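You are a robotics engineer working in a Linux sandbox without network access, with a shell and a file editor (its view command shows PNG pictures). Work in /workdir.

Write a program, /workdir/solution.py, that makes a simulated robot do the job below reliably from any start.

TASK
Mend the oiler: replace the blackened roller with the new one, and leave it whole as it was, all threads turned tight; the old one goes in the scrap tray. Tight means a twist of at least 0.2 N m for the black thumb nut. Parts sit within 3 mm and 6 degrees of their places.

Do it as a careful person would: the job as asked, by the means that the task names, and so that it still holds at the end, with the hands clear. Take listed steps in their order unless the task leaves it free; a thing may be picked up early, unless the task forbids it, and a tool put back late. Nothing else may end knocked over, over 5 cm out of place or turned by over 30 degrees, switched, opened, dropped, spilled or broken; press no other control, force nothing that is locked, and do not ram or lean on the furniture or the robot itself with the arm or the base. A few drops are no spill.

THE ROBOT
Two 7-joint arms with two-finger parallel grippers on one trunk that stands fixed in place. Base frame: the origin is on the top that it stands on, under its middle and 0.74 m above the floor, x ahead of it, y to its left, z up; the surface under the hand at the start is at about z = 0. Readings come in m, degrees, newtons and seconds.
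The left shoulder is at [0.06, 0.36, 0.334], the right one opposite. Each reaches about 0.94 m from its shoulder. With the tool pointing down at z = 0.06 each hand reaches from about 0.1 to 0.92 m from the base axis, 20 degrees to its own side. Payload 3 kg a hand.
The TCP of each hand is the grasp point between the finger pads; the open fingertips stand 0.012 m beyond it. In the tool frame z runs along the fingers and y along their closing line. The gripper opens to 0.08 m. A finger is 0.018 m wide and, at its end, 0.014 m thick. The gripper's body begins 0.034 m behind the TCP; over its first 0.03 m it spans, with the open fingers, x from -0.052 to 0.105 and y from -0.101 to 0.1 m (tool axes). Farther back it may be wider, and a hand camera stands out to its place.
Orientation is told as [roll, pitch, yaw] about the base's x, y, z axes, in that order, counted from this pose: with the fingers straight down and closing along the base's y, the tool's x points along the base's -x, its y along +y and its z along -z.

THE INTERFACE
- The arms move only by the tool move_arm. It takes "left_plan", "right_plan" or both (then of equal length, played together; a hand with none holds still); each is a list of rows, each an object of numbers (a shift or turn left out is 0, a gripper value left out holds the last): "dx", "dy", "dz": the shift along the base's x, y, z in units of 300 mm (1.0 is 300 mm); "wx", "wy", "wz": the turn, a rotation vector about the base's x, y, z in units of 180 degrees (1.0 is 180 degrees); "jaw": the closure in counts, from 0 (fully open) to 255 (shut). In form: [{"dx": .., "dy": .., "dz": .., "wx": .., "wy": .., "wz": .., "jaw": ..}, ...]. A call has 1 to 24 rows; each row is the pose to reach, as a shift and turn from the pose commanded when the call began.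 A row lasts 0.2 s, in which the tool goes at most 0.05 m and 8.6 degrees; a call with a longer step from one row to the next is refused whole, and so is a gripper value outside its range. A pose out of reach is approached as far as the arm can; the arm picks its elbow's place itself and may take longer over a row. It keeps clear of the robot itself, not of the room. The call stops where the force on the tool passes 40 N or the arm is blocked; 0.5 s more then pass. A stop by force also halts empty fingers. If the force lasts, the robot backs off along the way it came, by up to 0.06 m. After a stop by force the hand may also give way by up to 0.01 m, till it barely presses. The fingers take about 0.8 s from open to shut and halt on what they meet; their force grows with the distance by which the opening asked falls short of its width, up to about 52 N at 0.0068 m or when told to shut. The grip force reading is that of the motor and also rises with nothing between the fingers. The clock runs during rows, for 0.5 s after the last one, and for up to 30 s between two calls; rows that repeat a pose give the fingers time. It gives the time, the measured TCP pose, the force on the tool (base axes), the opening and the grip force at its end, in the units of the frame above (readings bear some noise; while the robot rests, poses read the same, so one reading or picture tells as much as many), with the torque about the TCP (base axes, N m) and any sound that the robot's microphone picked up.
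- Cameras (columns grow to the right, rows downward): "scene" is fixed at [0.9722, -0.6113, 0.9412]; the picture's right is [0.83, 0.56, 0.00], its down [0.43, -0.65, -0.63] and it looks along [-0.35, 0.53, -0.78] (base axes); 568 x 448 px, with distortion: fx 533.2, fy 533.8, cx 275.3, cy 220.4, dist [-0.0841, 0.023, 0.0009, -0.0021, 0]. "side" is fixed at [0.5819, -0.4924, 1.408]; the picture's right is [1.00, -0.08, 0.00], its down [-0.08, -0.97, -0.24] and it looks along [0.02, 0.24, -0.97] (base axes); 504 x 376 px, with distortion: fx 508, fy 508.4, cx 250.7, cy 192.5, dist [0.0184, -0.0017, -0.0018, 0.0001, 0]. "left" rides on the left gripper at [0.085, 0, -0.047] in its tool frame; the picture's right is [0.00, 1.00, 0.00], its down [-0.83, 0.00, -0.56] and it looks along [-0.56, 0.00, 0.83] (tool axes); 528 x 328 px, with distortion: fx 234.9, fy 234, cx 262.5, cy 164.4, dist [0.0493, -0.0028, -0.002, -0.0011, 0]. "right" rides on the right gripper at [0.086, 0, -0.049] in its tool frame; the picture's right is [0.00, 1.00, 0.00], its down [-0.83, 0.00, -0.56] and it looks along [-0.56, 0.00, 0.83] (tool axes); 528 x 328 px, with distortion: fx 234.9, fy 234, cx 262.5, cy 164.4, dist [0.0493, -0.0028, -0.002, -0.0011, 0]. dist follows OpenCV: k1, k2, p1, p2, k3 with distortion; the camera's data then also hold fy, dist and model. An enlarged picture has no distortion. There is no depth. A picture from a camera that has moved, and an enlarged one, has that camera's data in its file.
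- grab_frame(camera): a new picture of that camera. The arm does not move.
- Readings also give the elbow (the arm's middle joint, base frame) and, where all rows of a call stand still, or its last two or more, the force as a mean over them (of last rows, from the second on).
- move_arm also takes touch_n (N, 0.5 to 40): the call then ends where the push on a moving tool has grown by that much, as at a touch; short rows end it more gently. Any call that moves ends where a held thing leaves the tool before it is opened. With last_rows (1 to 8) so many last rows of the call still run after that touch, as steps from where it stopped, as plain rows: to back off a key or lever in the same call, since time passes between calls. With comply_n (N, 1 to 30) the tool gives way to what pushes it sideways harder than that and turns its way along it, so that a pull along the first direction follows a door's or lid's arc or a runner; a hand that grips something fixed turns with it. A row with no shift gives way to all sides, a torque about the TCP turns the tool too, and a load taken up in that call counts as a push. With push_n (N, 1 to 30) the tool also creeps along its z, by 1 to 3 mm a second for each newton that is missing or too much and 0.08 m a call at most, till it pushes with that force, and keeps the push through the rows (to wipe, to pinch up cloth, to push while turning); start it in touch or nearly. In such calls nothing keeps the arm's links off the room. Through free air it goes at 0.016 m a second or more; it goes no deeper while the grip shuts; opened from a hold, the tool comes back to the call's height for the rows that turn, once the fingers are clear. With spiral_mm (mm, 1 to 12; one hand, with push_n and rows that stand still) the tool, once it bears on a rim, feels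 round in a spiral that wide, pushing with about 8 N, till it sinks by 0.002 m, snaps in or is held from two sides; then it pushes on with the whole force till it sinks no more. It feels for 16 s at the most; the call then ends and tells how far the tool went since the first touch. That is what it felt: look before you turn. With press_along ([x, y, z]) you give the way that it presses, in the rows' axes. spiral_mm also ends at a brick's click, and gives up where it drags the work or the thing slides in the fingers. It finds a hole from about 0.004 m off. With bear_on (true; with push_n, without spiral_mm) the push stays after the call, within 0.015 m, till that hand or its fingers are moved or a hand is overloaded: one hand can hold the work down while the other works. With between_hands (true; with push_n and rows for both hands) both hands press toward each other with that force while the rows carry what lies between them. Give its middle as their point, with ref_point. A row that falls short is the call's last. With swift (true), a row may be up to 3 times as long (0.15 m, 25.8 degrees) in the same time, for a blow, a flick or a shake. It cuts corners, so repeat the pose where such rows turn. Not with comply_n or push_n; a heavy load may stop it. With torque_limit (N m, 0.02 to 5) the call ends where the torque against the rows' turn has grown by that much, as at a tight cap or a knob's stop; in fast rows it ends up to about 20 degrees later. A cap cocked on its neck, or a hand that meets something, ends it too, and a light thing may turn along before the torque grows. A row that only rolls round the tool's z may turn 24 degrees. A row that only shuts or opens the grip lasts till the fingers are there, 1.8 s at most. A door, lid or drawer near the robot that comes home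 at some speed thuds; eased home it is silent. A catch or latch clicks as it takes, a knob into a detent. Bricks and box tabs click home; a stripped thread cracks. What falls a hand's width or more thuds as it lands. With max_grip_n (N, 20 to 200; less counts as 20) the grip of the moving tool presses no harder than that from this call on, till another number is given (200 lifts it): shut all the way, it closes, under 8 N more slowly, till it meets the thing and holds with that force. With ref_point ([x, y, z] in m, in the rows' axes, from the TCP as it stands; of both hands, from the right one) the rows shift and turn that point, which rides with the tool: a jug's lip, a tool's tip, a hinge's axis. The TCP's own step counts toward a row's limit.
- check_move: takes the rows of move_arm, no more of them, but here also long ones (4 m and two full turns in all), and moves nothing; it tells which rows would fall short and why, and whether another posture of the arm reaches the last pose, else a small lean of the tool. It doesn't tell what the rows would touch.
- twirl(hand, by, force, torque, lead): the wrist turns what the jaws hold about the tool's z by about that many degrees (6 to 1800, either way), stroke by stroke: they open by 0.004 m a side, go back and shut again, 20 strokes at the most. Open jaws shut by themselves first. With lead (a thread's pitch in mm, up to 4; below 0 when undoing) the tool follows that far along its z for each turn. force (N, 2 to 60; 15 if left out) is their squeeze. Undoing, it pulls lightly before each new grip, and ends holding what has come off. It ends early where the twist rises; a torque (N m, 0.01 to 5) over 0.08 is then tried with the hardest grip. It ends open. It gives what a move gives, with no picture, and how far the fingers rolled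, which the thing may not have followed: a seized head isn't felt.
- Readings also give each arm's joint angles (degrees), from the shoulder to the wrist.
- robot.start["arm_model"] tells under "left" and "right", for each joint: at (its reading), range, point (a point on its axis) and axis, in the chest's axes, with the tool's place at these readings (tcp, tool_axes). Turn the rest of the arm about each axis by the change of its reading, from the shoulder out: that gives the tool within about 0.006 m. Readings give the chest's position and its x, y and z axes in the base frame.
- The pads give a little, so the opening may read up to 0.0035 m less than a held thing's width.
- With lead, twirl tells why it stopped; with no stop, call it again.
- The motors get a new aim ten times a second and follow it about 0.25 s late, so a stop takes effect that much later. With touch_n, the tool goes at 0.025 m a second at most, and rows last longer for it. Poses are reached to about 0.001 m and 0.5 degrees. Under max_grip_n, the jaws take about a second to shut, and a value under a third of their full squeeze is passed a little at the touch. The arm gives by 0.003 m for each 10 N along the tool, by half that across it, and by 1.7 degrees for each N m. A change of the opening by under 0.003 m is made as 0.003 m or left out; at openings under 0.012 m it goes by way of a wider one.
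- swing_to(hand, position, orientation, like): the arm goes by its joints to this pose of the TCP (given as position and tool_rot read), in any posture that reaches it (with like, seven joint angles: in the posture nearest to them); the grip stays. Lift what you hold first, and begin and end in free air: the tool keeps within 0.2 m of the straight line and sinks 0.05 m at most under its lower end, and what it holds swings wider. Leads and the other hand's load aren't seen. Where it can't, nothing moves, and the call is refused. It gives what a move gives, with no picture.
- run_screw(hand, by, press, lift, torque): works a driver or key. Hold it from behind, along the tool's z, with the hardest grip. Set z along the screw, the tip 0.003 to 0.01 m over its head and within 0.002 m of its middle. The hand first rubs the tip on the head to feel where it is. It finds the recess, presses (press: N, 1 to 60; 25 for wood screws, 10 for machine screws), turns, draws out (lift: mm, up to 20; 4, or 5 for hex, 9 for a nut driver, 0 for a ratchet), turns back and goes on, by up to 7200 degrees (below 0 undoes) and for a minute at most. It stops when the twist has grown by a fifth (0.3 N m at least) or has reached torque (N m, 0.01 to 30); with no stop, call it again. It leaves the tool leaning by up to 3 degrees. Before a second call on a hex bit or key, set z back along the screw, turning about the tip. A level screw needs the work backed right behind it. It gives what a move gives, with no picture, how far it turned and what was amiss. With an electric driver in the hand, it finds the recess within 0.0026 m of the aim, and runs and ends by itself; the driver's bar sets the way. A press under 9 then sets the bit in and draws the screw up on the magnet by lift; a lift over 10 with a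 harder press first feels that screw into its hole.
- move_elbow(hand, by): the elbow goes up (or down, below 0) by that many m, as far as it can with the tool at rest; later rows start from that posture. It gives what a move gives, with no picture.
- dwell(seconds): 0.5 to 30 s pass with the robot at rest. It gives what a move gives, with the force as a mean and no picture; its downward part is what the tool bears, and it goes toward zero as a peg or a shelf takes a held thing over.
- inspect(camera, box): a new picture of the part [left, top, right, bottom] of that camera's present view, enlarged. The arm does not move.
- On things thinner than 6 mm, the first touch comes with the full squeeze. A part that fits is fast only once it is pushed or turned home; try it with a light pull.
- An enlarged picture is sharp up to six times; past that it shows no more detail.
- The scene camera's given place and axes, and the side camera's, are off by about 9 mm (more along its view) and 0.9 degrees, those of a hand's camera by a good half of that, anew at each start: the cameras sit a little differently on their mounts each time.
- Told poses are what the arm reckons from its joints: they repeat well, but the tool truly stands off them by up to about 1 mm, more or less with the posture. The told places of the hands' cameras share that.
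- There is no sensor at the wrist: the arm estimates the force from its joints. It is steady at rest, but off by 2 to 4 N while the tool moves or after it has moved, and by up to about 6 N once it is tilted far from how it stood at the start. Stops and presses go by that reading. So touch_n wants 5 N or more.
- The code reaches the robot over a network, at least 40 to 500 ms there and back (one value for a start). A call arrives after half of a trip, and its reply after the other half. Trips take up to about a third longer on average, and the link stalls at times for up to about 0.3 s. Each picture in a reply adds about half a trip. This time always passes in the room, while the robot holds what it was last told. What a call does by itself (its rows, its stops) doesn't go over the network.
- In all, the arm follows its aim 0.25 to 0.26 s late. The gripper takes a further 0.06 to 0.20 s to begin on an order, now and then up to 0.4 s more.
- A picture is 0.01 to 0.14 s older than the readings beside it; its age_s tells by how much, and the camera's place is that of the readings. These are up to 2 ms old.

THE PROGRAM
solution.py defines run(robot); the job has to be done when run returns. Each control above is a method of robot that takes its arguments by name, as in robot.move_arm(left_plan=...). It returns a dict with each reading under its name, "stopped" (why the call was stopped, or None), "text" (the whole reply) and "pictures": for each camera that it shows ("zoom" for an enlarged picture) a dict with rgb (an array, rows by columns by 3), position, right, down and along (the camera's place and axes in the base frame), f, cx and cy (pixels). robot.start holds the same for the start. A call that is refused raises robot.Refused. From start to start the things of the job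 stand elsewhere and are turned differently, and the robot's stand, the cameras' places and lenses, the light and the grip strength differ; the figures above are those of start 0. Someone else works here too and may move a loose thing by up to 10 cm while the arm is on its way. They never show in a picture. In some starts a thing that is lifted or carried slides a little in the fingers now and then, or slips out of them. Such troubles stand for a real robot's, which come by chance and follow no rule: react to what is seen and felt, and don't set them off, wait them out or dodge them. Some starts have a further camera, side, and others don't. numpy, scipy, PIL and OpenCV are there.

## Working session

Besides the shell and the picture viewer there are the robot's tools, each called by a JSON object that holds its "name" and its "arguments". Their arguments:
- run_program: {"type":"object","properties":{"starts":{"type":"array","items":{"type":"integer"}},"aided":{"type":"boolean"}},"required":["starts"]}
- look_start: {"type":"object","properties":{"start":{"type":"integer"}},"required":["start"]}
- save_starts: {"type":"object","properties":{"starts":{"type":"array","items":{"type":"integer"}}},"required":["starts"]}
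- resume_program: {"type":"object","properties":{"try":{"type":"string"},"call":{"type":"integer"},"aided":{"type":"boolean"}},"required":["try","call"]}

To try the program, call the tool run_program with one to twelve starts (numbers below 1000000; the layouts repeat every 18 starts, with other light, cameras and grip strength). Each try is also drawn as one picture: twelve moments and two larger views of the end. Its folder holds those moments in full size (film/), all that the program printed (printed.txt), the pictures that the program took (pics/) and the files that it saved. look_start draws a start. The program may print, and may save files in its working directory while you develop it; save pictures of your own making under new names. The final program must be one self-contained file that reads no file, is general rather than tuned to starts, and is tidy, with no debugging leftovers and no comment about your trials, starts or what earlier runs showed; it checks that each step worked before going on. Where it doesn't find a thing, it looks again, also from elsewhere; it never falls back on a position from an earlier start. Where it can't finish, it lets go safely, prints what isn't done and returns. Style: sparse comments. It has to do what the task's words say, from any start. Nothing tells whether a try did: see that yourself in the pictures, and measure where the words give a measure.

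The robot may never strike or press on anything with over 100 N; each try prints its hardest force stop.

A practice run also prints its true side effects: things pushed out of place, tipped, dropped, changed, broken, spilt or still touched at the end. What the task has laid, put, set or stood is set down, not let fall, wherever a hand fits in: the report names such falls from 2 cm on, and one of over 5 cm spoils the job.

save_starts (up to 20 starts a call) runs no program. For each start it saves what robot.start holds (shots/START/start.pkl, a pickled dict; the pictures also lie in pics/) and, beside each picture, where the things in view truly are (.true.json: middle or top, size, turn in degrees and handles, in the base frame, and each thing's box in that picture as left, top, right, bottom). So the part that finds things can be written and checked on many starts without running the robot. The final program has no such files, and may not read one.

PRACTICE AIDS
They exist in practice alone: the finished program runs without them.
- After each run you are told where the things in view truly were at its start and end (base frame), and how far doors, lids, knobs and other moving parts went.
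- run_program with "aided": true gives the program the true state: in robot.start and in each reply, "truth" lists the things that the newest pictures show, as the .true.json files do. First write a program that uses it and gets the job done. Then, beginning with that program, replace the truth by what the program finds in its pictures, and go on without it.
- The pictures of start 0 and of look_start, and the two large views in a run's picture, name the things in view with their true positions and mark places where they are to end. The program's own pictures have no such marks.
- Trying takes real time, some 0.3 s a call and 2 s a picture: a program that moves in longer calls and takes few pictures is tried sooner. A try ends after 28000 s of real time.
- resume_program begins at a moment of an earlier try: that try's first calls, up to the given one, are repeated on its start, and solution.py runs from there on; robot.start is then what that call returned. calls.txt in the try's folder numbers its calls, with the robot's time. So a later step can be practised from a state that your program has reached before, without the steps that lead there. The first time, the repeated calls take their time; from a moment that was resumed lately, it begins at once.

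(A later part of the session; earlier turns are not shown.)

```bash
cd /workdir; cat src/c_view.py src/d_table.py
```

```text
# ---------------------------------------------------------------- pictures

class View:
    """A picture with its camera; the mount is the correction of the camera's told place."""

    def __init__(self, picture, mount=np.eye(4), wood=None):
        self.rgb = np.asarray(picture['rgb'], np.float32)
        self.smooth = cv2.GaussianBlur(self.rgb, (0, 0), 0.7)
        self.told = frame(picture['position'])
        self.told[:3, :3] = np.array([picture['right'], picture['down'], picture['along']]).T
        self.mount = mount
        self.focal = np.array([picture['f'], picture.get('fy', picture['f'])])
        self.centre = np.array([picture['cx'], picture['cy']])
        self.dist = picture.get('dist', np.zeros(5))
        self.usable = np.zeros(self.rgb.shape[:2], np.uint8)
        self.usable[2:-2, 2:-2] = 1
        self.screens = []
        red, green, blue = np.moveaxis(np.log(self.smooth + 4), 2, 0)
        tint = np.dstack([red - green, blue - green, green])
        self.wood = np.median(tint[(red - blue > 0.17) & (red - blue < 0.7)], 0) if wood is None else wood
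        self.tint = tint - self.wood
        wooden = self.coloured(SHEEN)[..., None]
        nearby = cv2.blur(np.dstack([self.tint * wooden, wooden]), (71, 71))
        self.tint -= nearby[..., :3] / (nearby[..., 3:] + 0.03)

    @property
    def pose(self):
        return self.told @ self.mount

    def project(self, points, nudge=np.eye(4)):
        local = apply(inverse(self.pose @ nudge), points)
        x, y = np.moveaxis(local[..., :2] / np.maximum(local[..., 2:], 1e-3), -1, 0).clip(-3, 3)
        k1, k2, p1, p2 = self.dist[:4]
        r = x * x + y * y
        gain = 1 + k1 * r.clip(0, 2) + k2 * r.clip(0, 2) ** 2
        bent = np.stack([x * gain + 2 * p1 * x * y + p2 * (r + 2 * x * x),
                         y * gain + 2 * p2 * x * y + p1 * (r + 2 * y * y)], -1)
        return bent * self.focal + self.centre

    def coloured(self, colour):
        return ((self.tint > colour[0]) & (self.tint < colour[1])).all(2).astype(np.float32)

    def without(self, shape, pose, margin=1):
        """This view with whatever the shape covers left out."""
        view = copy(self)
        view.usable = self.usable.copy()
        for solid in shape:
            outline = cv2.convexHull(self.project(apply(pose, solid.corners)).astype(np.int32))
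            cv2.fillConvexPoly(view.usable, outline, 0)
            cv2.polylines(view.usable, [outline], True, 0, margin)
        return view

    def behind(self, things):
        """This view with the knowledge that these things, each a shape and a pose, hide what is behind them."""
        view = copy(self)
        view.screens = [(solid, inverse(pose)) for shape, pose in things for solid in shape]
        return view

    @staticmethod
    def sample(image, pixels, how=cv2.INTER_LINEAR):
        return cv2.remap(image, pixels.astype(np.float32), None, how)

    def shows(self, pixels):
        return self.sample(self.usable, pixels, cv2.INTER_NEAREST) > 0

    def sees(self, points):
        seen = self.shows(self.project(points)[None])[0]
        for solid, into in self.screens:
            seen &= ~solid.hides(apply(into, points), apply(into, self.pose[:3, 3]))
        return seen


class Probe:
    """The contrast of pictures across the edges of a shape, within some pixels of where they should be."""

    def __init__(self, views, shape, pose, reach, stride=1):
        self.steps = np.arange(-reach - 1, reach + 1.1, 0.5)
        self.lines, contrast = [], []
        for view in views:
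            points, tangents = contour(shape, apply(inverse(pose), view.pose[:3, 3]), stride)
            keep = view.sees(apply(pose, points))
            keep[0] = True
            pixels = view.project(apply(pose, points[keep]))
            along = view.project(apply(pose, (points + 1e-4 * tangents)[keep])) - pixels
            along /= norm(along, axis=1)[:, None] + 1e-12
            across = along[:, ::-1] * [1, -1]
            line = pixels[:, None] + self.steps[:, None] * across[:, None]
            colour = sum(view.sample(view.smooth, line + k * along[:, None]) for k in (-1.5, 0, 1.5)) / 3
            slope = norm(np.gradient(colour, 0.5, axis=1), axis=2) * 100 / (colour.mean(2) + 40)
            contrast.append(slope * view.shows(line))
            self.lines.append((view, points[keep], pixels, across))
        self.contrast = np.vstack(contrast)

    def shift(self, pose, nudge=np.eye(4)):
        return np.hstack([((view.project(apply(pose, points), nudge) - pixels) * across).sum(1)
                          for view, points, pixels, across in self.lines])

    def peaks(self):
        """Offset and weight of the best edge along each search line."""
        c = self.contrast
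        left, middle, right = c[:, :-2], c[:, 1:-1], c[:, 2:]
        steps = self.steps[1:-1]
        merit = ((middle > left) & (middle >= right)) * middle / (middle + 8) * np.exp(-(steps / steps[-1]) ** 2)
        rows, best = np.arange(len(c)), merit.argmax(1)
        left, middle, right = left[rows, best], middle[rows, best], right[rows, best]
        offset = steps[best] + (0.25 * (left - right) / np.minimum(left - 2 * middle + right, -1e-6)).clip(-0.25, 0.25)
        return offset, (merit.max(1) > 0) * middle ** 2 / (middle ** 2 + 16)

    def support(self):
        offset, weight = self.peaks()
        return float(np.mean(weight * np.exp(-offset ** 2 / 2))) if len(offset) >= 12 else 0.0


def derivative(function, spread):
    return np.array([function(step) - function(-step) for step in np.diag(spread) * 0.01]).T * 50


def solve(residual, weight, spread, scale):
    """Robust least squares; spread is the expected size of each unknown."""
    slope, start = derivative(residual, spread), residual(np.zeros(len(spread)))
    step = np.zeros(len(spread))
    for _ in range(8):
        trust = weight / (1 + ((start + slope @ step) / scale) ** 2)
        step = -np.linalg.solve(slope.T @ (slope * trust[:, None]) + np.eye(len(step)), slope.T @ (trust * start))
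    return step * spread


def spread_of(shift, turn):
    return np.r_[np.broadcast_to(shift, 3), np.radians(np.broadcast_to(turn, 3))]


def search(views, shape, pose, spread, count):
    """Distinct poses within the spread at which the shape's edges meet the most contrast."""
    draws = np.random.default_rng(0).uniform(-1, 1, (2500, 6))
    probe = Probe(views, shape, pose, 40, len(views))
    slope = derivative(lambda step: probe.shift(pose @ motion(step)), spread)
    blur = max(1.0, 0.08 * np.median(norm(slope, axis=1)))
    merit = cv2.GaussianBlur(probe.contrast / (probe.contrast + 8), (0, 1), 2 * blur)
    shifts = draws @ slope.T
    cells = (2 * (shifts - probe.steps[0])).round().astype(int).clip(0, len(probe.steps) - 1)
    merit = merit[np.arange(len(merit)), cells].mean(1)
    for _ in range(count):
        best = merit.argmax()
        merit[np.abs(shifts - shifts[best]).mean(1) < 1.5 * blur] = 0
        yield pose @ motion(draws[best] * spread)


def refine(views, shape, pose, spread, stride=1):
    pose = next(search(views, shape, pose, spread * 0.3, 1))
    for reach in (4, 2.5, 2):
        probe = Probe(views, shape, pose, reach, stride)
        offset, weight = probe.peaks()
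        pose = pose @ motion(solve(lambda step: probe.shift(pose @ motion(step)) - offset, weight, spread, reach / 4))
    return pose, Probe(views, shape, pose, 2, stride).support()


def best_of(sightings):
    return max(sightings, key=lambda sighting: sighting[1], default=(None, 0))


def fit(views, shape, guess, spread, tries=3):
    """The pose of a shape near a guess, and the share of its edges that the pictures bear out."""
    starts = [guess, *search(views, shape, guess, spread, tries)]
    return best_of(refine(views, shape, start, spread) for start in starts)


def patches(views, colour, patch, heights, centre, radius, count):
    """Places near the centre where a patch of that colour and size stands out, each with its score."""
    cell = max(0.002, radius / 160)
    steps = np.arange(-radius, radius, cell)
    points = lattice(centre[0] + steps, centre[1] + steps, [0]).reshape(len(steps), -1, 3)
    size = int((np.hypot(*patch[:2]) + 0.016) / cell)
    around = lattice(*[np.arange(-size, size + 1) * cell] * 2, [0]).reshape(2 * size + 1, -1, 3)
    kernels = {}
    for yaw in np.arange(0, 180, 7.5) if patch[0] > patch[1] else [0]:
        beyond = (np.abs(apply(frame(yaw=-yaw), around)[..., :2]) - patch[:2]).max(2)
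        inside, ring = beyond < 0, (beyond > 0.004) & (beyond < 0.014)
        kernels[yaw] = inside / inside.sum() - ring / ring.sum()
    masks = [(2 * view.coloured(colour) - 1) * view.usable for view in views]
    best, where = np.zeros(points.shape[:2]), np.zeros((*points.shape[:2], 2))
    for height in heights:
        match = np.mean([view.sample(mask, view.project(points + (0, 0, height))) for view, mask in zip(views, masks)], 0)
        for yaw, kernel in kernels.items():
            score = cv2.filter2D(match, -1, kernel, borderType=0) / 2
            where[score > best] = height, yaw
            best = np.maximum(best, score)
    for _ in range(count):
        at = np.unravel_index(best.argmax(), best.shape)
        if best[at] < 0.3 / np.sqrt(len(views)):
            return
        yield frame((*points[at][:2], where[at][0]), where[at][1]), best[at]
        best[norm(points - points[at], axis=2) < 1.5 * patch[0]] = 0


def find(view, part, centre, radius):
    """Sightings of a part that stands upright on the table, as (pose, quality)."""
    for place, score in patches([view], part.colour, part.patch, part.patch[2:], centre, radius, 3):
        spread = spread_of((0.008, 0.008, 0.001), (0, 0, 8 * (part.patch[0] > part.patch[1])))
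        pose, support = fit([view], part.shape, at_height(place, 0), spread, 2)
        yield pose, np.sqrt(support * score)


def calibrate(views, shape, guesses):
    """Joint fit of a standing shape's pose and the mount of the hand camera that saw it."""
    pose, mount = frame(guesses[0][:2, 3], yaw_of(guesses[0])), views[0].mount
    spread = np.r_[spread_of((0.02, 0.02, 0), (0, 0, 5)), spread_of(0.01, 2)]
    for reach in (2, 3, 3, 2, 2):
        probes = [Probe([view], shape, guess, reach) for view, guess in zip(views, guesses)]
        offset, weight = np.hstack([probe.peaks() for probe in probes])

        def residual(step):
            moved, nudge = pose @ motion(step[:6]), motion(step[6:])
            return np.hstack([probe.shift(moved, nudge) for probe in probes]) - offset

        step = solve(residual, weight, spread, reach / 3)
        pose, mount = pose @ motion(step[:6]), mount @ motion(step[6:])
        guesses = [pose] * len(views)
        for view in views:
            view.mount = mount
    return pose, mount, np.median([Probe([view], shape, pose, 2).support() for view in views])


class Table:
    """A map of how high the things on the table may stand; what has not been seen counts as cluttered."""
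    CELL, CLUTTER, TALL = 0.0025, 0.033, 0.3

    def __init__(self, centre):
        steps = np.arange(-0.55, 0.55, self.CELL)
        self.points = lattice(centre[0] + steps, centre[1] + steps, [0]).reshape(len(steps), -1, 3)
        self.height = np.full(self.points.shape[:2], self.CLUTTER)

    def blobs(self, mask, area):
        _, labels, stats, _ = cv2.connectedComponentsWithStats(mask.astype(np.uint8))
        return mask & (stats[:, cv2.CC_STAT_AREA] * self.CELL ** 2 > area)[labels]

    def update(self, view):
        pixels = view.project(self.points)
        eye = view.pose[:3, 3]
        seen = view.shows(pixels) & (norm(self.points[..., :2] - eye[:2], axis=2) < 1.5 * eye[2])
        seen = cv2.erode(seen.astype(np.uint8), np.ones((3, 3))) > 0
        tint = cv2.GaussianBlur(view.sample(view.tint, pixels), (0, 0), 0.8)
        edged = np.hypot(*np.gradient(tint[..., 2])) > 0.12
        cluttered = self.blobs(seen & (edged | ((tint < WOOD[0]) | (tint > WOOD[1])).any(2)), 1.5e-4)
        bright = seen & cluttered & (tint[..., 2] > 0.38) & (tint[..., 0] < 0.02)
        tall = self.blobs(cv2.morphologyEx(bright.astype(np.uint8), cv2.MORPH_CLOSE, np.ones((5, 5))) > 0, 0.015)
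        self.height[seen & ~cluttered] = 0
        self.height[cluttered] = np.maximum(self.height[cluttered], self.CLUTTER)
        for outline in cv2.findContours(tall.astype(np.uint8), cv2.RETR_EXTERNAL, cv2.CHAIN_APPROX_SIMPLE)[0]:
            cv2.fillConvexPoly(self.height, cv2.convexHull(outline), self.TALL)

    def distance_to_tall(self, places):
        tall = self.points[::2, ::2][self.height[::2, ::2] == self.TALL]
        return KDTree(np.vstack([tall, (9, 9, 0)])[:, :2]).query(np.asarray(places)[:, :2])[0]

    def tops(self):
        _, labels = cv2.connectedComponents((self.height == 0).astype(np.uint8))
        bare = labels == 1 + np.bincount(labels.ravel(), minlength=2)[1:].argmax()
        return np.dstack([self.points[..., :2], np.maximum(self.height, self.CLUTTER)])[::2, ::2][~bare[::2, ::2]]


def blue_places(pictures):
    """The places on the table that look bluest in these pictures."""
    points = lattice(np.arange(0.2, 0.9, 0.005), np.arange(-0.5, 0.5, 0.005), [0.02]).reshape(140, -1, 3)
    blue = 0
    for view in map(View, pictures):
        pixels = view.project(points)
        blue = blue + cv2.GaussianBlur(view.sample(view.coloured(BLUE), pixels) * view.shows(pixels), (0, 0), 8)
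    while blue.max() > 0.03:
        place = points[np.unravel_index(blue.argmax(), blue.shape)]
        yield place[:2]
        blue[norm(points - place, axis=2) < 0.2] = 0
```

```bash
cd /workdir; cat src/e_arm.py
```

```text
# ---------------------------------------------------------------- the arm

def clearance(hand, opening, tops):
    """How far the hand at this pose stays from things of which the tops are given."""
    x, y, z = apply(inverse(hand), tops).T
    y, pad = np.abs(y), opening / 2
    blocks = ((-0.01, 0.01, pad, pad + 0.015, -0.012), (-0.01, 0.01, pad, pad + 0.022, 0.003),
              (-0.011, 0.011, pad, pad + 0.028, 0.016), (-0.021, 0.021, -1, 0.102, 0.034),
              (-0.031, 0.031, -1, 0.102, 0.045), (0.03, 0.053, -1, 0.017, 0.045),
              (-0.111, -0.075, -1, 0.013, 0.042), (-0.085, -0.03, -1, 0.006, 0.068), (-0.08, 0.08, -1, 0.08, 0.11))
    return min(np.max([x0 - x, x - x1, y0 - y, y - y1, z0 - z], 0).min(initial=1) for x0, x1, y0, y1, z0 in blocks)


class Arm:
    def __init__(self, robot, side):
        self.robot, self.side, self.reading = robot, side, robot.start
        self.sign = 1 if side == 'left' else -1
        self.shoulder = np.array([0.06, 0.36 * self.sign, 0.334])

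    @property
    def pose(self):
        pose = frame(self.reading[self.side + '_position'])
        pose[:3, :3] = Rotation.from_euler('xyz', self.reading[self.side + '_tool_rot'], degrees=True).as_matrix()
        return pose

    @property
    def height(self):
        return self.pose[2, 3]

    @property
    def opening(self):
        return self.reading[self.side + '_opening']

    @property
    def torque(self):
        return self.reading[self.side + '_ft_torque'][2]

    def bearing(self, place):
        return np.degrees(np.arctan2(place[1] - self.shoulder[1], place[0] - self.shoulder[0]))

    def twist(self, hand):
        """How far the last joint stands from the middle of its range, counter-clockwise from above."""
        return wrap(yaw_of(hand) - self.bearing(hand[:2, 3]) + 45 * self.sign)

    def twisted(self, place, twist):
        return frame(place, self.bearing(place) - 45 * self.sign + twist)

    def slack(self, hand):
        """By how much the pose lies within the arm's reach."""
        up = hand[:3, 2]
        wrist = hand[:3, 3] + 0.21 * up - self.shoulder
        outward = wrist - (wrist @ up) * up
        span = norm(wrist - 0.088 * outward / norm(outward))
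        return min(0.712 - span, span - 0.205, (150 - abs(self.twist(hand))) / 1000)

    def play(self, rows, **options):
        self.reading = self.robot.move_arm(**{self.side + '_plan': rows}, **options)
        stopped = self.reading['stopped']
        if stopped and ('touch_n' not in options or 'left the tool' in stopped):
            raise Mishap(stopped)

    @staticmethod
    def row(shift=(0, 0, 0), turn=(0, 0, 0)):
        return dict(zip(('dx', 'dy', 'dz', 'wx', 'wy', 'wz'), np.r_[np.divide(shift, 0.3), np.divide(turn, 180)].tolist()))

    @staticmethod
    def jaw(opening):
        return {'jaw': int(np.clip(round(255 * (1 - opening / 0.08)), 0, 255))}

    def path(self, goal, pace=0.035):
        """Poses along an arc round the shoulder, turning the way that the last joint allows."""
        start = self.pose
        ends = np.array([(self.bearing(p[:2, 3]), norm(p[:2, 3] - self.shoulder[:2]), p[2, 3]) for p in (start, goal)])
        sweep, outward, rise = ends[1] - ends[0]
        turn = self.twist(goal) - self.twist(start) + sweep
        lean = Rotation.from_matrix((inverse(frame(yaw=turn) @ start) @ goal)[:3, :3]).as_rotvec()
        length = norm([np.radians(sweep) * ends[:, 1].max(), outward, rise])
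        count = int(max(length / pace, (abs(turn) + np.degrees(norm(lean))) / 8.3)) + 1
        path = []
        for share in np.linspace(0, 1, count + 1):
            bearing, radius, height = ends[0] + share * (ends[1] - ends[0])
            pose = frame(yaw=share * turn) @ start @ motion(np.r_[0, 0, 0, share * lean])
            pose[:3, 3] = apply(frame(self.shoulder[:2], bearing), (radius, 0, height))
            path.append(pose)
        return path

    def go(self, goal, pace=0.035):
        path = self.path(goal, pace)
        for first in range(0, len(path) - 1, 20):
            origin, *poses = path[first:first + 21]
            rows = [self.row(p[:3, 3] - origin[:3, 3],
                             Rotation.from_matrix(p[:3, :3] @ origin[:3, :3].T).as_rotvec(degrees=True)) for p in poses]
            self.play(rows + rows[-1:])

    def settle(self, goal):
        for slack in (1, 1.5, 2):
            error = inverse(self.pose) @ goal
            if norm(error[:2, 3]) < 0.0003 * slack and abs(yaw_of(error)) < 0.2 * slack and tilt_of(error) < 0.4 * slack:
                if abs(error[2, 3]) < 0.001:
                    return
            self.go(goal)

    def rise(self, height=CARRY):
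        if self.height < height - 0.005:
            self.go(at_height(self.pose, height), 0.02)

    def lower(self, height):
        """Goes straight down to that height, slowly at last, or until the hand meets something."""
        for _ in range(4):
            before = self.height
            drop = before - height
            depths = np.r_[np.arange(0.005, drop - 0.006, 0.005), drop - np.array([0.006, 0.004, 0.002, 0.001, 0, 0])]
            self.play([self.row((0, 0, -depth)) for depth in depths[depths > 0][:24]] or [self.row()], touch_n=7)
            if self.height < height + 0.004 or self.height > before - 0.002:
                return

    def grip(self, opening):
        self.play([self.jaw(opening)])

    def spin(self, opening, angle, rise=0.0, step=23.0):
        """Sets the fingers, then rolls the hand."""
        count = int(abs(angle) / step) + 1
        rows = [self.row((0, 0, rise * k / count), (0, 0, angle * k / count)) for k in range(1, count + 1)]
        self.play([self.jaw(opening)] + rows)

    def resistance(self, opening):
        """The mean torque that the hand meets in short clockwise turns."""
        self.grip(opening)
        torques = []
        for _ in range(10):
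            self.play([self.row(turn=(0, 0, -3.5)), self.row(turn=(0, 0, -7))])
            torques.append(self.torque)
        return np.mean(torques)
```

```bash
cd /workdir; cat src/f_job.py
```

```text
# ---------------------------------------------------------------- the job

class Job:
    def __init__(self, robot):
        self.robot = robot
        self.arms = {side: Arm(robot, side) for side in ('left', 'right')}
        self.arm = self.oiler = self.table = self.wood = None
        self.mount = np.eye(4)
        self.snags = []                        # points at which the hand has met something unseen
        self.held, self.hold = None, None      # the part in the hand, and its pose in the hand's frame
        self.old = Part('blackened roller', ROLLER, SOOT, (0.048, 0.015, 0.018), 0.03, 0.018)
        self.new = Part('new roller', ROLLER, WHITE, (0.048, 0.015, 0.018), 0.03, 0.018)
        self.upper = Part('yellow roller', ROLLER, YELLOW, (0.048, 0.015, 0.018), 0.03, 0.018)
        self.wick = Part('wick bar', WICK, RED, (0.056, 0.011, 0.012), 0.024, 0.014)
        self.bridge = Part('bridge', BRIDGE, STEEL, (0.07, 0.028, 0.007), 0.028, 0.032)
        self.nuts = [Part(f'{which} thumb nut', NUT, BLACK, (0.0115, 0.0115, 0.01), 0.024, 0.0145)
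                     for which in ('first', 'second')]
        self.tray = Part('scrap tray', TRAY, RED, (0.099, 0.054, 0.024))
        self.parts = [self.old, self.new, self.upper, self.wick, self.bridge, *self.nuts, self.tray]

    # ------------------------------------------------------------ looking

    def look(self):
        arm = self.arm
        view = View(self.robot.grab_frame(camera=arm.side)['pictures'][arm.side], self.mount, self.wood)
        return view.without(fingers(arm.opening), arm.pose)

    def in_oiler(self, part):
        return part.pose is not None and (np.abs(apply(inverse(self.oiler), part.pose[:3, 3])[:2]) < (0.1, 0.036)).all()

    def unknown(self, view, wanted=None):
        """The view without the things whose places are known, save the one that is wanted."""
        view = view.without(FRAME, self.oiler, 5)
        for part in self.parts:
            if part is self.held:
                view = view.without(part.shape, self.arm.pose @ self.hold, 21)
            elif part is not wanted and part.pose is not None:
                view = view.without(part.shape, part.pose, 5)
        return view

    def find_oiler(self):
        scan = [(x, y) for x in (0.6, 0.4) for y in (-0.15, 0.15, -0.4, 0.4)]
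        for place in [*blue_places(self.robot.start['pictures'].values())][:3] + scan:
            for _ in range(2):
                self.use_arm('left' if place[1] > 0 else 'right')
                self.arm.go(self.arm.twisted((*place, HIGH), -45))
                view = self.look()
                sightings = [fit(view, WHOLE, guess, spread_of((0.015, 0.015, 0.012), (0, 0, 6)))
                             for guess, _ in patches(view, STEEL, (0.07, 0.028, 0.1), 0, place, 0.2, 3)]
                pose, support = max(sightings, key=lambda sighting: sighting[1], default=(None, 0))
                if support < 0.55:
                    break
                place = pose[:2, 3]
                if place[1] * self.arm.sign > -0.03:
                    self.oiler = frame(place, yaw_of(pose))
                    return
        raise Failure('the oiler was not found')

    def use_arm(self, side):
        if self.arm is not self.arms[side]:
            idle = self.arms['left' if side == 'right' else 'right']
            idle.rise(HIGH + 0.05)
            idle.go(frame((0.38, 0.5 * idle.sign, 0.45)))
            self.arm = self.arms[side]
            self.arm.rise(HIGH)
            self.arm.grip(0.08)

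    def survey(self):
        """Looks at the oiler from all round, which gives its pose and the true place of the hand's camera."""
        views, guesses = [], []
        for twist, ahead, aside, height in ((-135, 0.02, 0.05, HIGH), (-45, 0.02, -0.05, HIGH), (45, 0.02, 0.05, HIGH),
                                            (135, 0.02, -0.05, HIGH), (135, 0, 0.03, 0.21), (45, 0.02, -0.03, 0.21),
                                            (-45, 0, 0.03, 0.21), (-135, 0.02, -0.03, 0.21)):
            self.arm.go(self.arm.twisted((*self.oiler[:2, 3], height), twist) @ frame((-ahead, aside)))
            view = self.look()
            guess, support = fit(view, WHOLE, self.oiler, spread_of((0.018, 0.018, 0.012), (0, 0, 3)), 5)
            if support > 0.55:
                views.append(view)
                guesses.append(guess)
        if len(views) < 4:
            raise Mishap('the oiler was not seen clearly')
        oiler, mount, support = calibrate(views, WHOLE, guesses)
        if support < 0.55:
            raise Mishap('the views of the oiler do not agree')
        self.oiler, self.mount, self.wood = oiler, mount, np.median([view.wood for view in views], 0)
        places = [(0, 0, z) for z in (0.015, 0.015, 0.045, 0.075, POST_TOP)] + [(*stud, 0.1) for stud in STUDS]
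        for part, place in zip(self.parts, places):
            part.seat = oiler @ frame(place)
            part.pose = None if part is self.new else part.seat
        self.table = Table(oiler[:2, 3])
        for part in (self.tray, self.new):
            self.recognise(part, views[:4], oiler[:2, 3], 0.5)
        for view in views[:4]:
            self.table.update(self.unknown(view))
        for part in (self.tray, self.new):
            if part.pose is None:
                self.hunt(part)

    def recognise(self, part, views, centre, radius):
        """Takes the best sighting of a part in these views as its pose, if it is good enough."""
        sightings = [sighting for view in views for sighting in find(self.unknown(view, part), part, 0, centre, radius)]
        pose, quality = max(sightings, key=lambda sighting: sighting[1], default=(None, 0))
        if quality < (0.56 if part is self.tray else 0.66):
            return False
        if part.pose is not None and abs(wrap(yaw_of(pose) - yaw_of(part.pose))) > 90:
            pose = pose @ frame(yaw=180)
        part.pose = pose
        return True

    def confirm(self, part, view, enough):
        """Measures a part anew where it is thought to lie."""
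        spread = spread_of((0.004, 0.004, 0.0002), (0, 0, 0 if part in self.nuts else 2))
        pose, support = fit(view, part.shape, part.pose, spread)
        if support > enough:
            part.pose = pose
        return support > enough

    def hunt(self, part):
        """Looks for a part from high up: round where it was last, then round the oiler."""
        centres = [] if part.pose is None else [part.pose[:2, 3]]
        centres += [self.oiler[:2, 3] + shift for shift in ((0, 0), (0.15, 0.2 * self.arm.sign), (-0.1, 0.2 * self.arm.sign))]
        for centre in centres:
            outward = centre - self.arm.shoulder[:2]
            place = self.arm.shoulder[:2] + outward * np.clip(norm(outward), 0.36, 0.7) / norm(outward)
            self.arm.rise(HIGH)
            for twist in (45, 135, -45, -135):
                self.arm.go(self.arm.twisted((*place, HIGH), twist))
                view = self.look()
                found = self.recognise(part, [view], centre, 0.4)
                self.table.update(self.unknown(view))
                if found:
                    return
        raise Failure(f'the {part.name} was not found')

    def check_hold(self):
        """Measures how the held part sits in the fingers."""
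        part, hand = self.held, self.arm.pose
        if part is self.bridge:
            spread = spread_of((0.001, 0.007, 0.007), (5, 1, 8))
        else:
            spread = spread_of((0.007, 0.001, 0.007), (0, 0, 0) if part in self.nuts else (0, 6, 1))
        pose, support = fit(self.look(), part.shape, hand @ self.hold, spread, 5)
        if support > 0.5:
            self.hold = inverse(hand) @ pose
        return support

    # ------------------------------------------------------------ planning

    def obstacles(self, centre, radius, *known):
        """The tops of all that stands near a place; known things count by their shapes alone."""
        tops = self.table.tops()
        for pose, extent in [(self.oiler, (0.115, 0.051))] + [
                (part.pose, np.abs(np.vstack([s.corners for s in part.shape])[:, :2]).max(0) + 0.018) for part in known]:
            tops = tops[(np.abs(apply(inverse(pose), tops)[:, :2]) > extent).any(1)]
        shapes = [(FRAME, self.oiler)] + [(p.shape, p.pose) for p in self.parts if p is not self.held and p.pose is not None]
        tops = np.vstack([tops, *self.snags] + [apply(pose, solid.samples[::3, :3]) for shape, pose in shapes for solid in shape])
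        return tops[norm(tops[:, :2] - centre[:2], axis=1) < radius]

    def margin(self, hand, part, tops):
        slack = min(self.arm.slack(hand), self.arm.slack(at_height(hand, CARRY)) + 0.005)
        return min(slack, clearance(hand, part.width + 0.012, tops)) if slack > 0 else slack - 0.02

    def grasps(self, part):
        """The ways to take a part, as the hand's pose in the part's frame, each with its cost."""
        top = (0, 0, part.grasp)
        if part in self.nuts:
            return [(frame(top, yaw), 0) for yaw in range(0, 360, 30)]
        if part is self.bridge:
            return [(frame(top, yaw), 0 if yaw % 180 == 90 else 0.02) for yaw in range(0, 360, 45)]
        leans = (0, -12, 12, -22, 22, -32, 32) if part.shape is ROLLER and not self.in_oiler(part) else (0,)
        return [(frame(top, yaw) @ motion((-shift, 0, 0, 0, np.radians(lean), 0)),
                 0.03 * abs(shift - 0.008) + abs(lean) / 5000)
                for yaw in (0, 180) for shift in np.arange(-0.036, 0.037, 0.004) for lean in leans]

    def best_goal(self, part, hold, goals, tops):
        """The hand's pose that brings a part held like this to one of the goals with most room, and that room."""
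        hands = [goal @ inverse(hold) for goal in goals]
        margins = [-0.05 if tilt_of(hand) > 6 and part is not self.old else self.margin(hand, part, tops) for hand in hands]
        best = np.argmax([min(margin, 0.006) - 1e-5 * k for k, margin in enumerate(margins)])
        return hands[best], margins[best]

    def goals(self, part):
        """Where a part may end, best first, and what stands round there."""
        if part is self.old:
            goals = [self.tray.pose @ frame((x, 0, TRAY_FLOOR), yaw) for x in (0, -0.01, 0.01) for yaw in (0, 180)]
            return goals, self.obstacles(self.tray.pose[:2, 3], 0.2, self.tray)
        yaws = range(0, 360, 90) if part in self.nuts else (0, 180) if part is self.new else (0,)
        goals = [part.seat @ frame(yaw=yaw) for yaw in yaws]
        return goals, np.vstack([apply(self.oiler, solid.samples[::2, :3]) for solid in FRAME])

    def plan_grasp(self, part, for_good):
        tops = self.obstacles(part.pose[:2, 3], 0.17, part)
        goals = self.goals(part) if for_good and part not in self.nuts else None
        best, best_merit = None, -np.inf
        for grasp, cost in sorted(self.grasps(part), key=lambda option: option[1]):
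            if best_merit > 0.06 - cost:
                break
            hand = part.pose @ grasp
            here = self.margin(hand, part, tops)
            there = self.best_goal(part, inverse(grasp), *goals)[1] if goals and here > -0.01 else 0.006 * (not goals)
            merit = 10 * min(here, 0.003) + np.clip(here, 0, 0.006) + 0.018 * (there > 0.002) + np.clip(there, -0.02, 0.006)
            merit -= cost + abs(self.arm.twist(hand) - self.arm.twist(self.arm.pose)) / 2e5
            if merit > best_merit:
                best, best_merit = grasp, merit
        return best

    def free_spot(self, part):
        """The hand's pose for laying the held part on bare table, with room for it and for the hand."""
        arm = self.arm
        tops = self.obstacles(self.oiler[:2, 3], 0.8)
        anything = KDTree(tops[:, :2])
        length, width = np.abs(np.vstack([solid.corners for solid in part.shape])[:, :2]).max(0)
        outline = lattice(np.linspace(-length, length, 7), (-width, width), [0])
        places = self.oiler[:3, 3] + lattice(*[np.arange(-0.36, 0.37, 0.015)] * 2, [0])
        places = places[places[:, 0] > 0.28]
        awkward = np.maximum(np.abs(norm(places[:, :2] - arm.shoulder[:2], axis=1) - 0.54) - 0.13, 0)
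        cost = (0.06 * norm(places - self.oiler[:3, 3], axis=1) + 0.5 * awkward
                + 0.4 * np.maximum(0.2 - self.table.distance_to_tall(places), 0))
        options = []
        for turn in (0, -45, 45, -90, 90, 180):
            lying = frame(yaw=yaw_of(arm.pose @ self.hold) + turn)
            hand = lying @ inverse(self.hold)
            feet = np.vstack([apply(lying, outline), apply(hand, [(0, y * (part.width / 2 + 0.02), 0) for y in (-1, 1)])])
            room = anything.query((places[:, None] + feet)[..., :2])[0].min(1)
            for k in np.flatnonzero(room > 0.008):
                pose = frame(places[k]) @ hand
                strain = abs(turn) / 30000 + max(abs(arm.twist(pose)) - 115, 0) / 500
                options.append((cost[k] + strain - min(room[k], 0.045), pose))
        options.sort(key=lambda option: option[0])
        centred = self.hold @ frame((0, 0, part.grasp), -yaw_of(self.hold))
        for enough in (0.02, 0.005):
            for _, hand in options:
                near = tops[anything.query_ball_point(hand[:2, 3], 0.2)]
                high = near[:, 2] > 0.05
                if all(min(arm.slack(pose), clearance(pose, part.width + 0.012, near[high])) > enough
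                       and clearance(pose, part.width + 0.012, near[~high]) > 0.004 for pose in (hand, hand @ centred)):
                    return hand
        raise Failure(f'there is no room for the {part.name}')

    # ------------------------------------------------------------ handling

    def travel(self, goal, height=CARRY):
        """Brings the hand over a goal, high up where the way leads past something tall."""
        arm, goal = self.arm, at_height(goal, height)
        arm.rise(min(height, CARRY))
        gaps = self.table.distance_to_tall([pose[:3, 3] for pose in arm.path(goal)])
        if gaps.min() < min(0.14, gaps[0], gaps[-1]) - 0.01:
            arm.rise(HIGH)
            arm.go(at_height(goal, HIGH))
        arm.go(goal)

    def approach(self, part, for_good):
        """Brings the open hand over a part, looking at it on the way; gives the grasp."""
        arm = self.arm
        for _ in range(4):
            grasp = self.plan_grasp(part, for_good)
            self.travel(part.pose @ grasp)
            if self.in_oiler(part):
                return grasp
            view = self.look()
            found = self.confirm(part, view, 0.7) or self.recognise(part, [view], part.pose[:2, 3], 0.16)
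            self.table.update(self.unknown(view))
            if not found:
                self.hunt(part)
                continue
            grasp = self.plan_grasp(part, for_good)
            error = inverse(arm.pose) @ at_height(part.pose @ grasp, CARRY)
            if norm(error[:3, 3]) < 0.04 and abs(yaw_of(error)) < 35:
                return grasp
        raise Mishap(f'the {part.name} is not where it was')

    def take(self, part, for_good):
        arm = self.arm
        grasp = self.approach(part, for_good)
        arm.grip(part.width + 0.012)
        tops = self.obstacles(part.pose[:2, 3], 0.17, part)
        hover = next((h for h in np.arange(0.04, 0.14, 0.01)
                      if clearance(lifted(part.pose @ grasp, h), part.width + 0.012, tops) > 0.015), 0.14)
        arm.settle(at_height(part.pose @ grasp, CARRY))
        arm.go(lifted(part.pose @ grasp, hover))
        if not self.in_oiler(part) and not self.confirm(part, self.look(), 0.5):
            raise Mishap(f'the {part.name} has been moved')
        hand = part.pose @ grasp
        arm.settle(lifted(hand, hover))
        arm.lower(hand[2, 3])
        if arm.height > hand[2, 3] + 0.004:
            self.snags += list(apply(arm.pose, [(0, side * (part.width / 2 + 0.014), -0.01) for side in (-1, 1)]))
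            raise Mishap(f'the hand met something on its way to the {part.name}')
        self.close_on(part)
        arm.rise()

    def close_on(self, part):
        self.arm.grip(0)
        if abs(self.arm.opening - part.width) > 0.003:
            self.arm.grip(part.width + 0.012)
            raise Mishap(f'the fingers missed the {part.name}')
        self.held, self.hold = part, inverse(self.arm.pose) @ part.pose
        self.hold[1, 3] = 0

    def let_go(self):
        self.held.pose = self.arm.pose @ self.hold
        width, self.held = self.held.width, None
        self.arm.grip(width + 0.009)

    def set_down(self, hand):
        self.arm.go(lifted(hand, 0.045))
        self.arm.lower(hand[2, 3] - 0.002)
        if self.arm.height > hand[2, 3] + 0.004:
            self.snags.append((self.arm.pose @ self.hold)[:3, 3])
            raise Mishap(f'the {self.held.name} met something on its way down')
        self.let_go()
        self.arm.rise()

    def park(self, part):
        hand = self.free_spot(part)
        self.travel(hand)
        self.check_hold()
        lying = self.arm.pose @ self.hold
        self.set_down(frame(lying[:2, 3], yaw_of(lying)) @ inverse(self.hold))

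    def aim(self, part):
        """The hand's pose for the held part's goal; a part that cannot get there as it is held is laid down."""
        hand, margin = self.best_goal(part, self.hold, *self.goals(part))
        if margin < 0.001:
            self.park(part)
            raise Mishap(f'the {part.name} needs another grip')
        return hand

    def scrap(self, part):
        arm = self.arm
        self.aim(part)
        stands = [arm.twisted(self.tray.pose[:2, 3], twist) for twist in range(-135, 136, 15)]
        stands = [at_height(stand @ frame((-0.02, aside)), 0.22) for stand in stands for aside in (-0.15, 0.15)]
        tops = self.obstacles(self.tray.pose[:2, 3], 0.4)
        stand = max(stands, key=lambda p: min(self.margin(p, part, tops), 0.04) - 0.1 * norm(p[:2, 3] - self.oiler[:2, 3]))
        self.travel(stand, 0.22)
        if not self.recognise(self.tray, [self.look()], self.tray.pose[:2, 3], 0.25):
            self.hunt(self.tray)
        self.travel(self.aim(part))
        self.check_hold()
        self.set_down(self.aim(part))
        view = self.look()
        print('scrap', fit(view, part.shape, part.pose, spread_of((0.008, 0.008, 0.002), (0, 0, 5)))[1])

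    def insert(self, part):
        """Lowers the held part into its slots or onto its studs."""
        arm = self.arm
        nut = part in self.nuts
        entry = (STUD_TOP if nut or part is self.bridge else POST_TOP) + 0.008 - part.seat[2, 3]

        def goal():
            if nut:
                return lifted(arm.twisted(part.seat[:3, 3], 135) @ frame(-self.hold[:3, 3]), 0.006)
            return self.aim(part)

        self.travel(goal())
        arm.go(lifted(goal(), entry))
        self.check_hold()
        hand = goal()
        arm.settle(lifted(hand, entry))
        arm.lower(hand[2, 3] - 0.002)
        if arm.height > hand[2, 3] + 0.003:
            raise Mishap(f'the {part.name} did not go in')
        self.let_go()
        if not nut:
            arm.rise()
            view = self.look().without(POSTS, self.oiler) if part is not self.bridge else self.look()
            print('seated', fit(view, part.shape, part.seat, spread_of((0.003, 0.003, 0.003), (0, 2, 2)))[1])

    def unscrew(self, nut):
        arm = self.arm
        hand = lifted(arm.twisted(nut.seat[:3, 3], -135), nut.grasp)
        self.travel(hand)
        arm.grip(0.035)
        arm.settle(lifted(hand, 0.03))
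        arm.lower(hand[2, 3])
        for stroke in range(14):
            arm.spin(0, 270, 0.00075)
            if abs(arm.opening - nut.width) > 0.003:
                raise Mishap(f'the fingers missed the {nut.name}')
            if stroke >= 7:
                before = arm.height
                arm.play([arm.row((0, 0, 0.003))] * 2)
                if arm.height > before + 0.0015:
                    self.held, self.hold = nut, frame((0, 0, -nut.grasp))
                    return arm.rise()
                arm.play([arm.row((0, 0, -0.003))])
            arm.spin(0.033, -270)
        raise Failure(f'the {nut.name} does not come off')

    def screw(self, nut):
        arm = self.arm
        self.insert(nut)
        arm.settle(lifted(arm.twisted(nut.seat[:3, 3], 135), nut.grasp + 0.006))
        for stroke in range(9):
            arm.spin(0.022, -270, -0.00075 * (stroke < 8))
            arm.spin(0.033, 270 if stroke < 8 else 200)
        idle = arm.resistance(0.033)
        print('twist', round(arm.resistance(0) - idle, 2), round(idle, 2))
        arm.grip(0.033)
        nut.pose = nut.seat
        arm.rise()
        print('nut', fit(self.look(), nut.shape, nut.seat, spread_of((0.001, 0.001, 0.006), 0))[1])

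    def recover(self):
        part = self.held
        if part and self.arm.opening < part.width - 0.004:
            fallen = self.arm.pose @ self.hold
            part.pose, self.held = frame(fallen[:2, 3], yaw_of(fallen)), None
            if self.in_oiler(part):
                part.pose = part.seat
        self.arm.rise()

    def move(self, part, deliver):
        for _ in range(6):
            try:
                if self.held is not part:
                    if part in self.nuts and self.in_oiler(part):
                        self.unscrew(part)
                    else:
                        self.take(part, deliver != self.park)
                return deliver(part)
            except Mishap as mishap:
                print(f'Trying again: {mishap}')
                self.recover()
        raise Failure(f'the {part.name} could not be moved')

    def steps(self):
        return ([(part, self.park) for part in (*self.nuts, self.bridge, self.wick, self.upper)] + [(self.old, self.scrap)]
                + [(part, self.insert) for part in (self.new, self.upper, self.wick, self.bridge)]
                + [(nut, self.screw) for nut in self.nuts[::-1]])

    def work(self):
        self.find_oiler()
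        self.survey()
        for part, deliver in self.steps():
            self.move(part, deliver)
        self.arm.rise(0.3)


def run(robot):
    job = Job(robot)
    try:
        job.work()
    except (Failure, Mishap, robot.Refused) as failure:
        print(f'Not done: {failure}')
```

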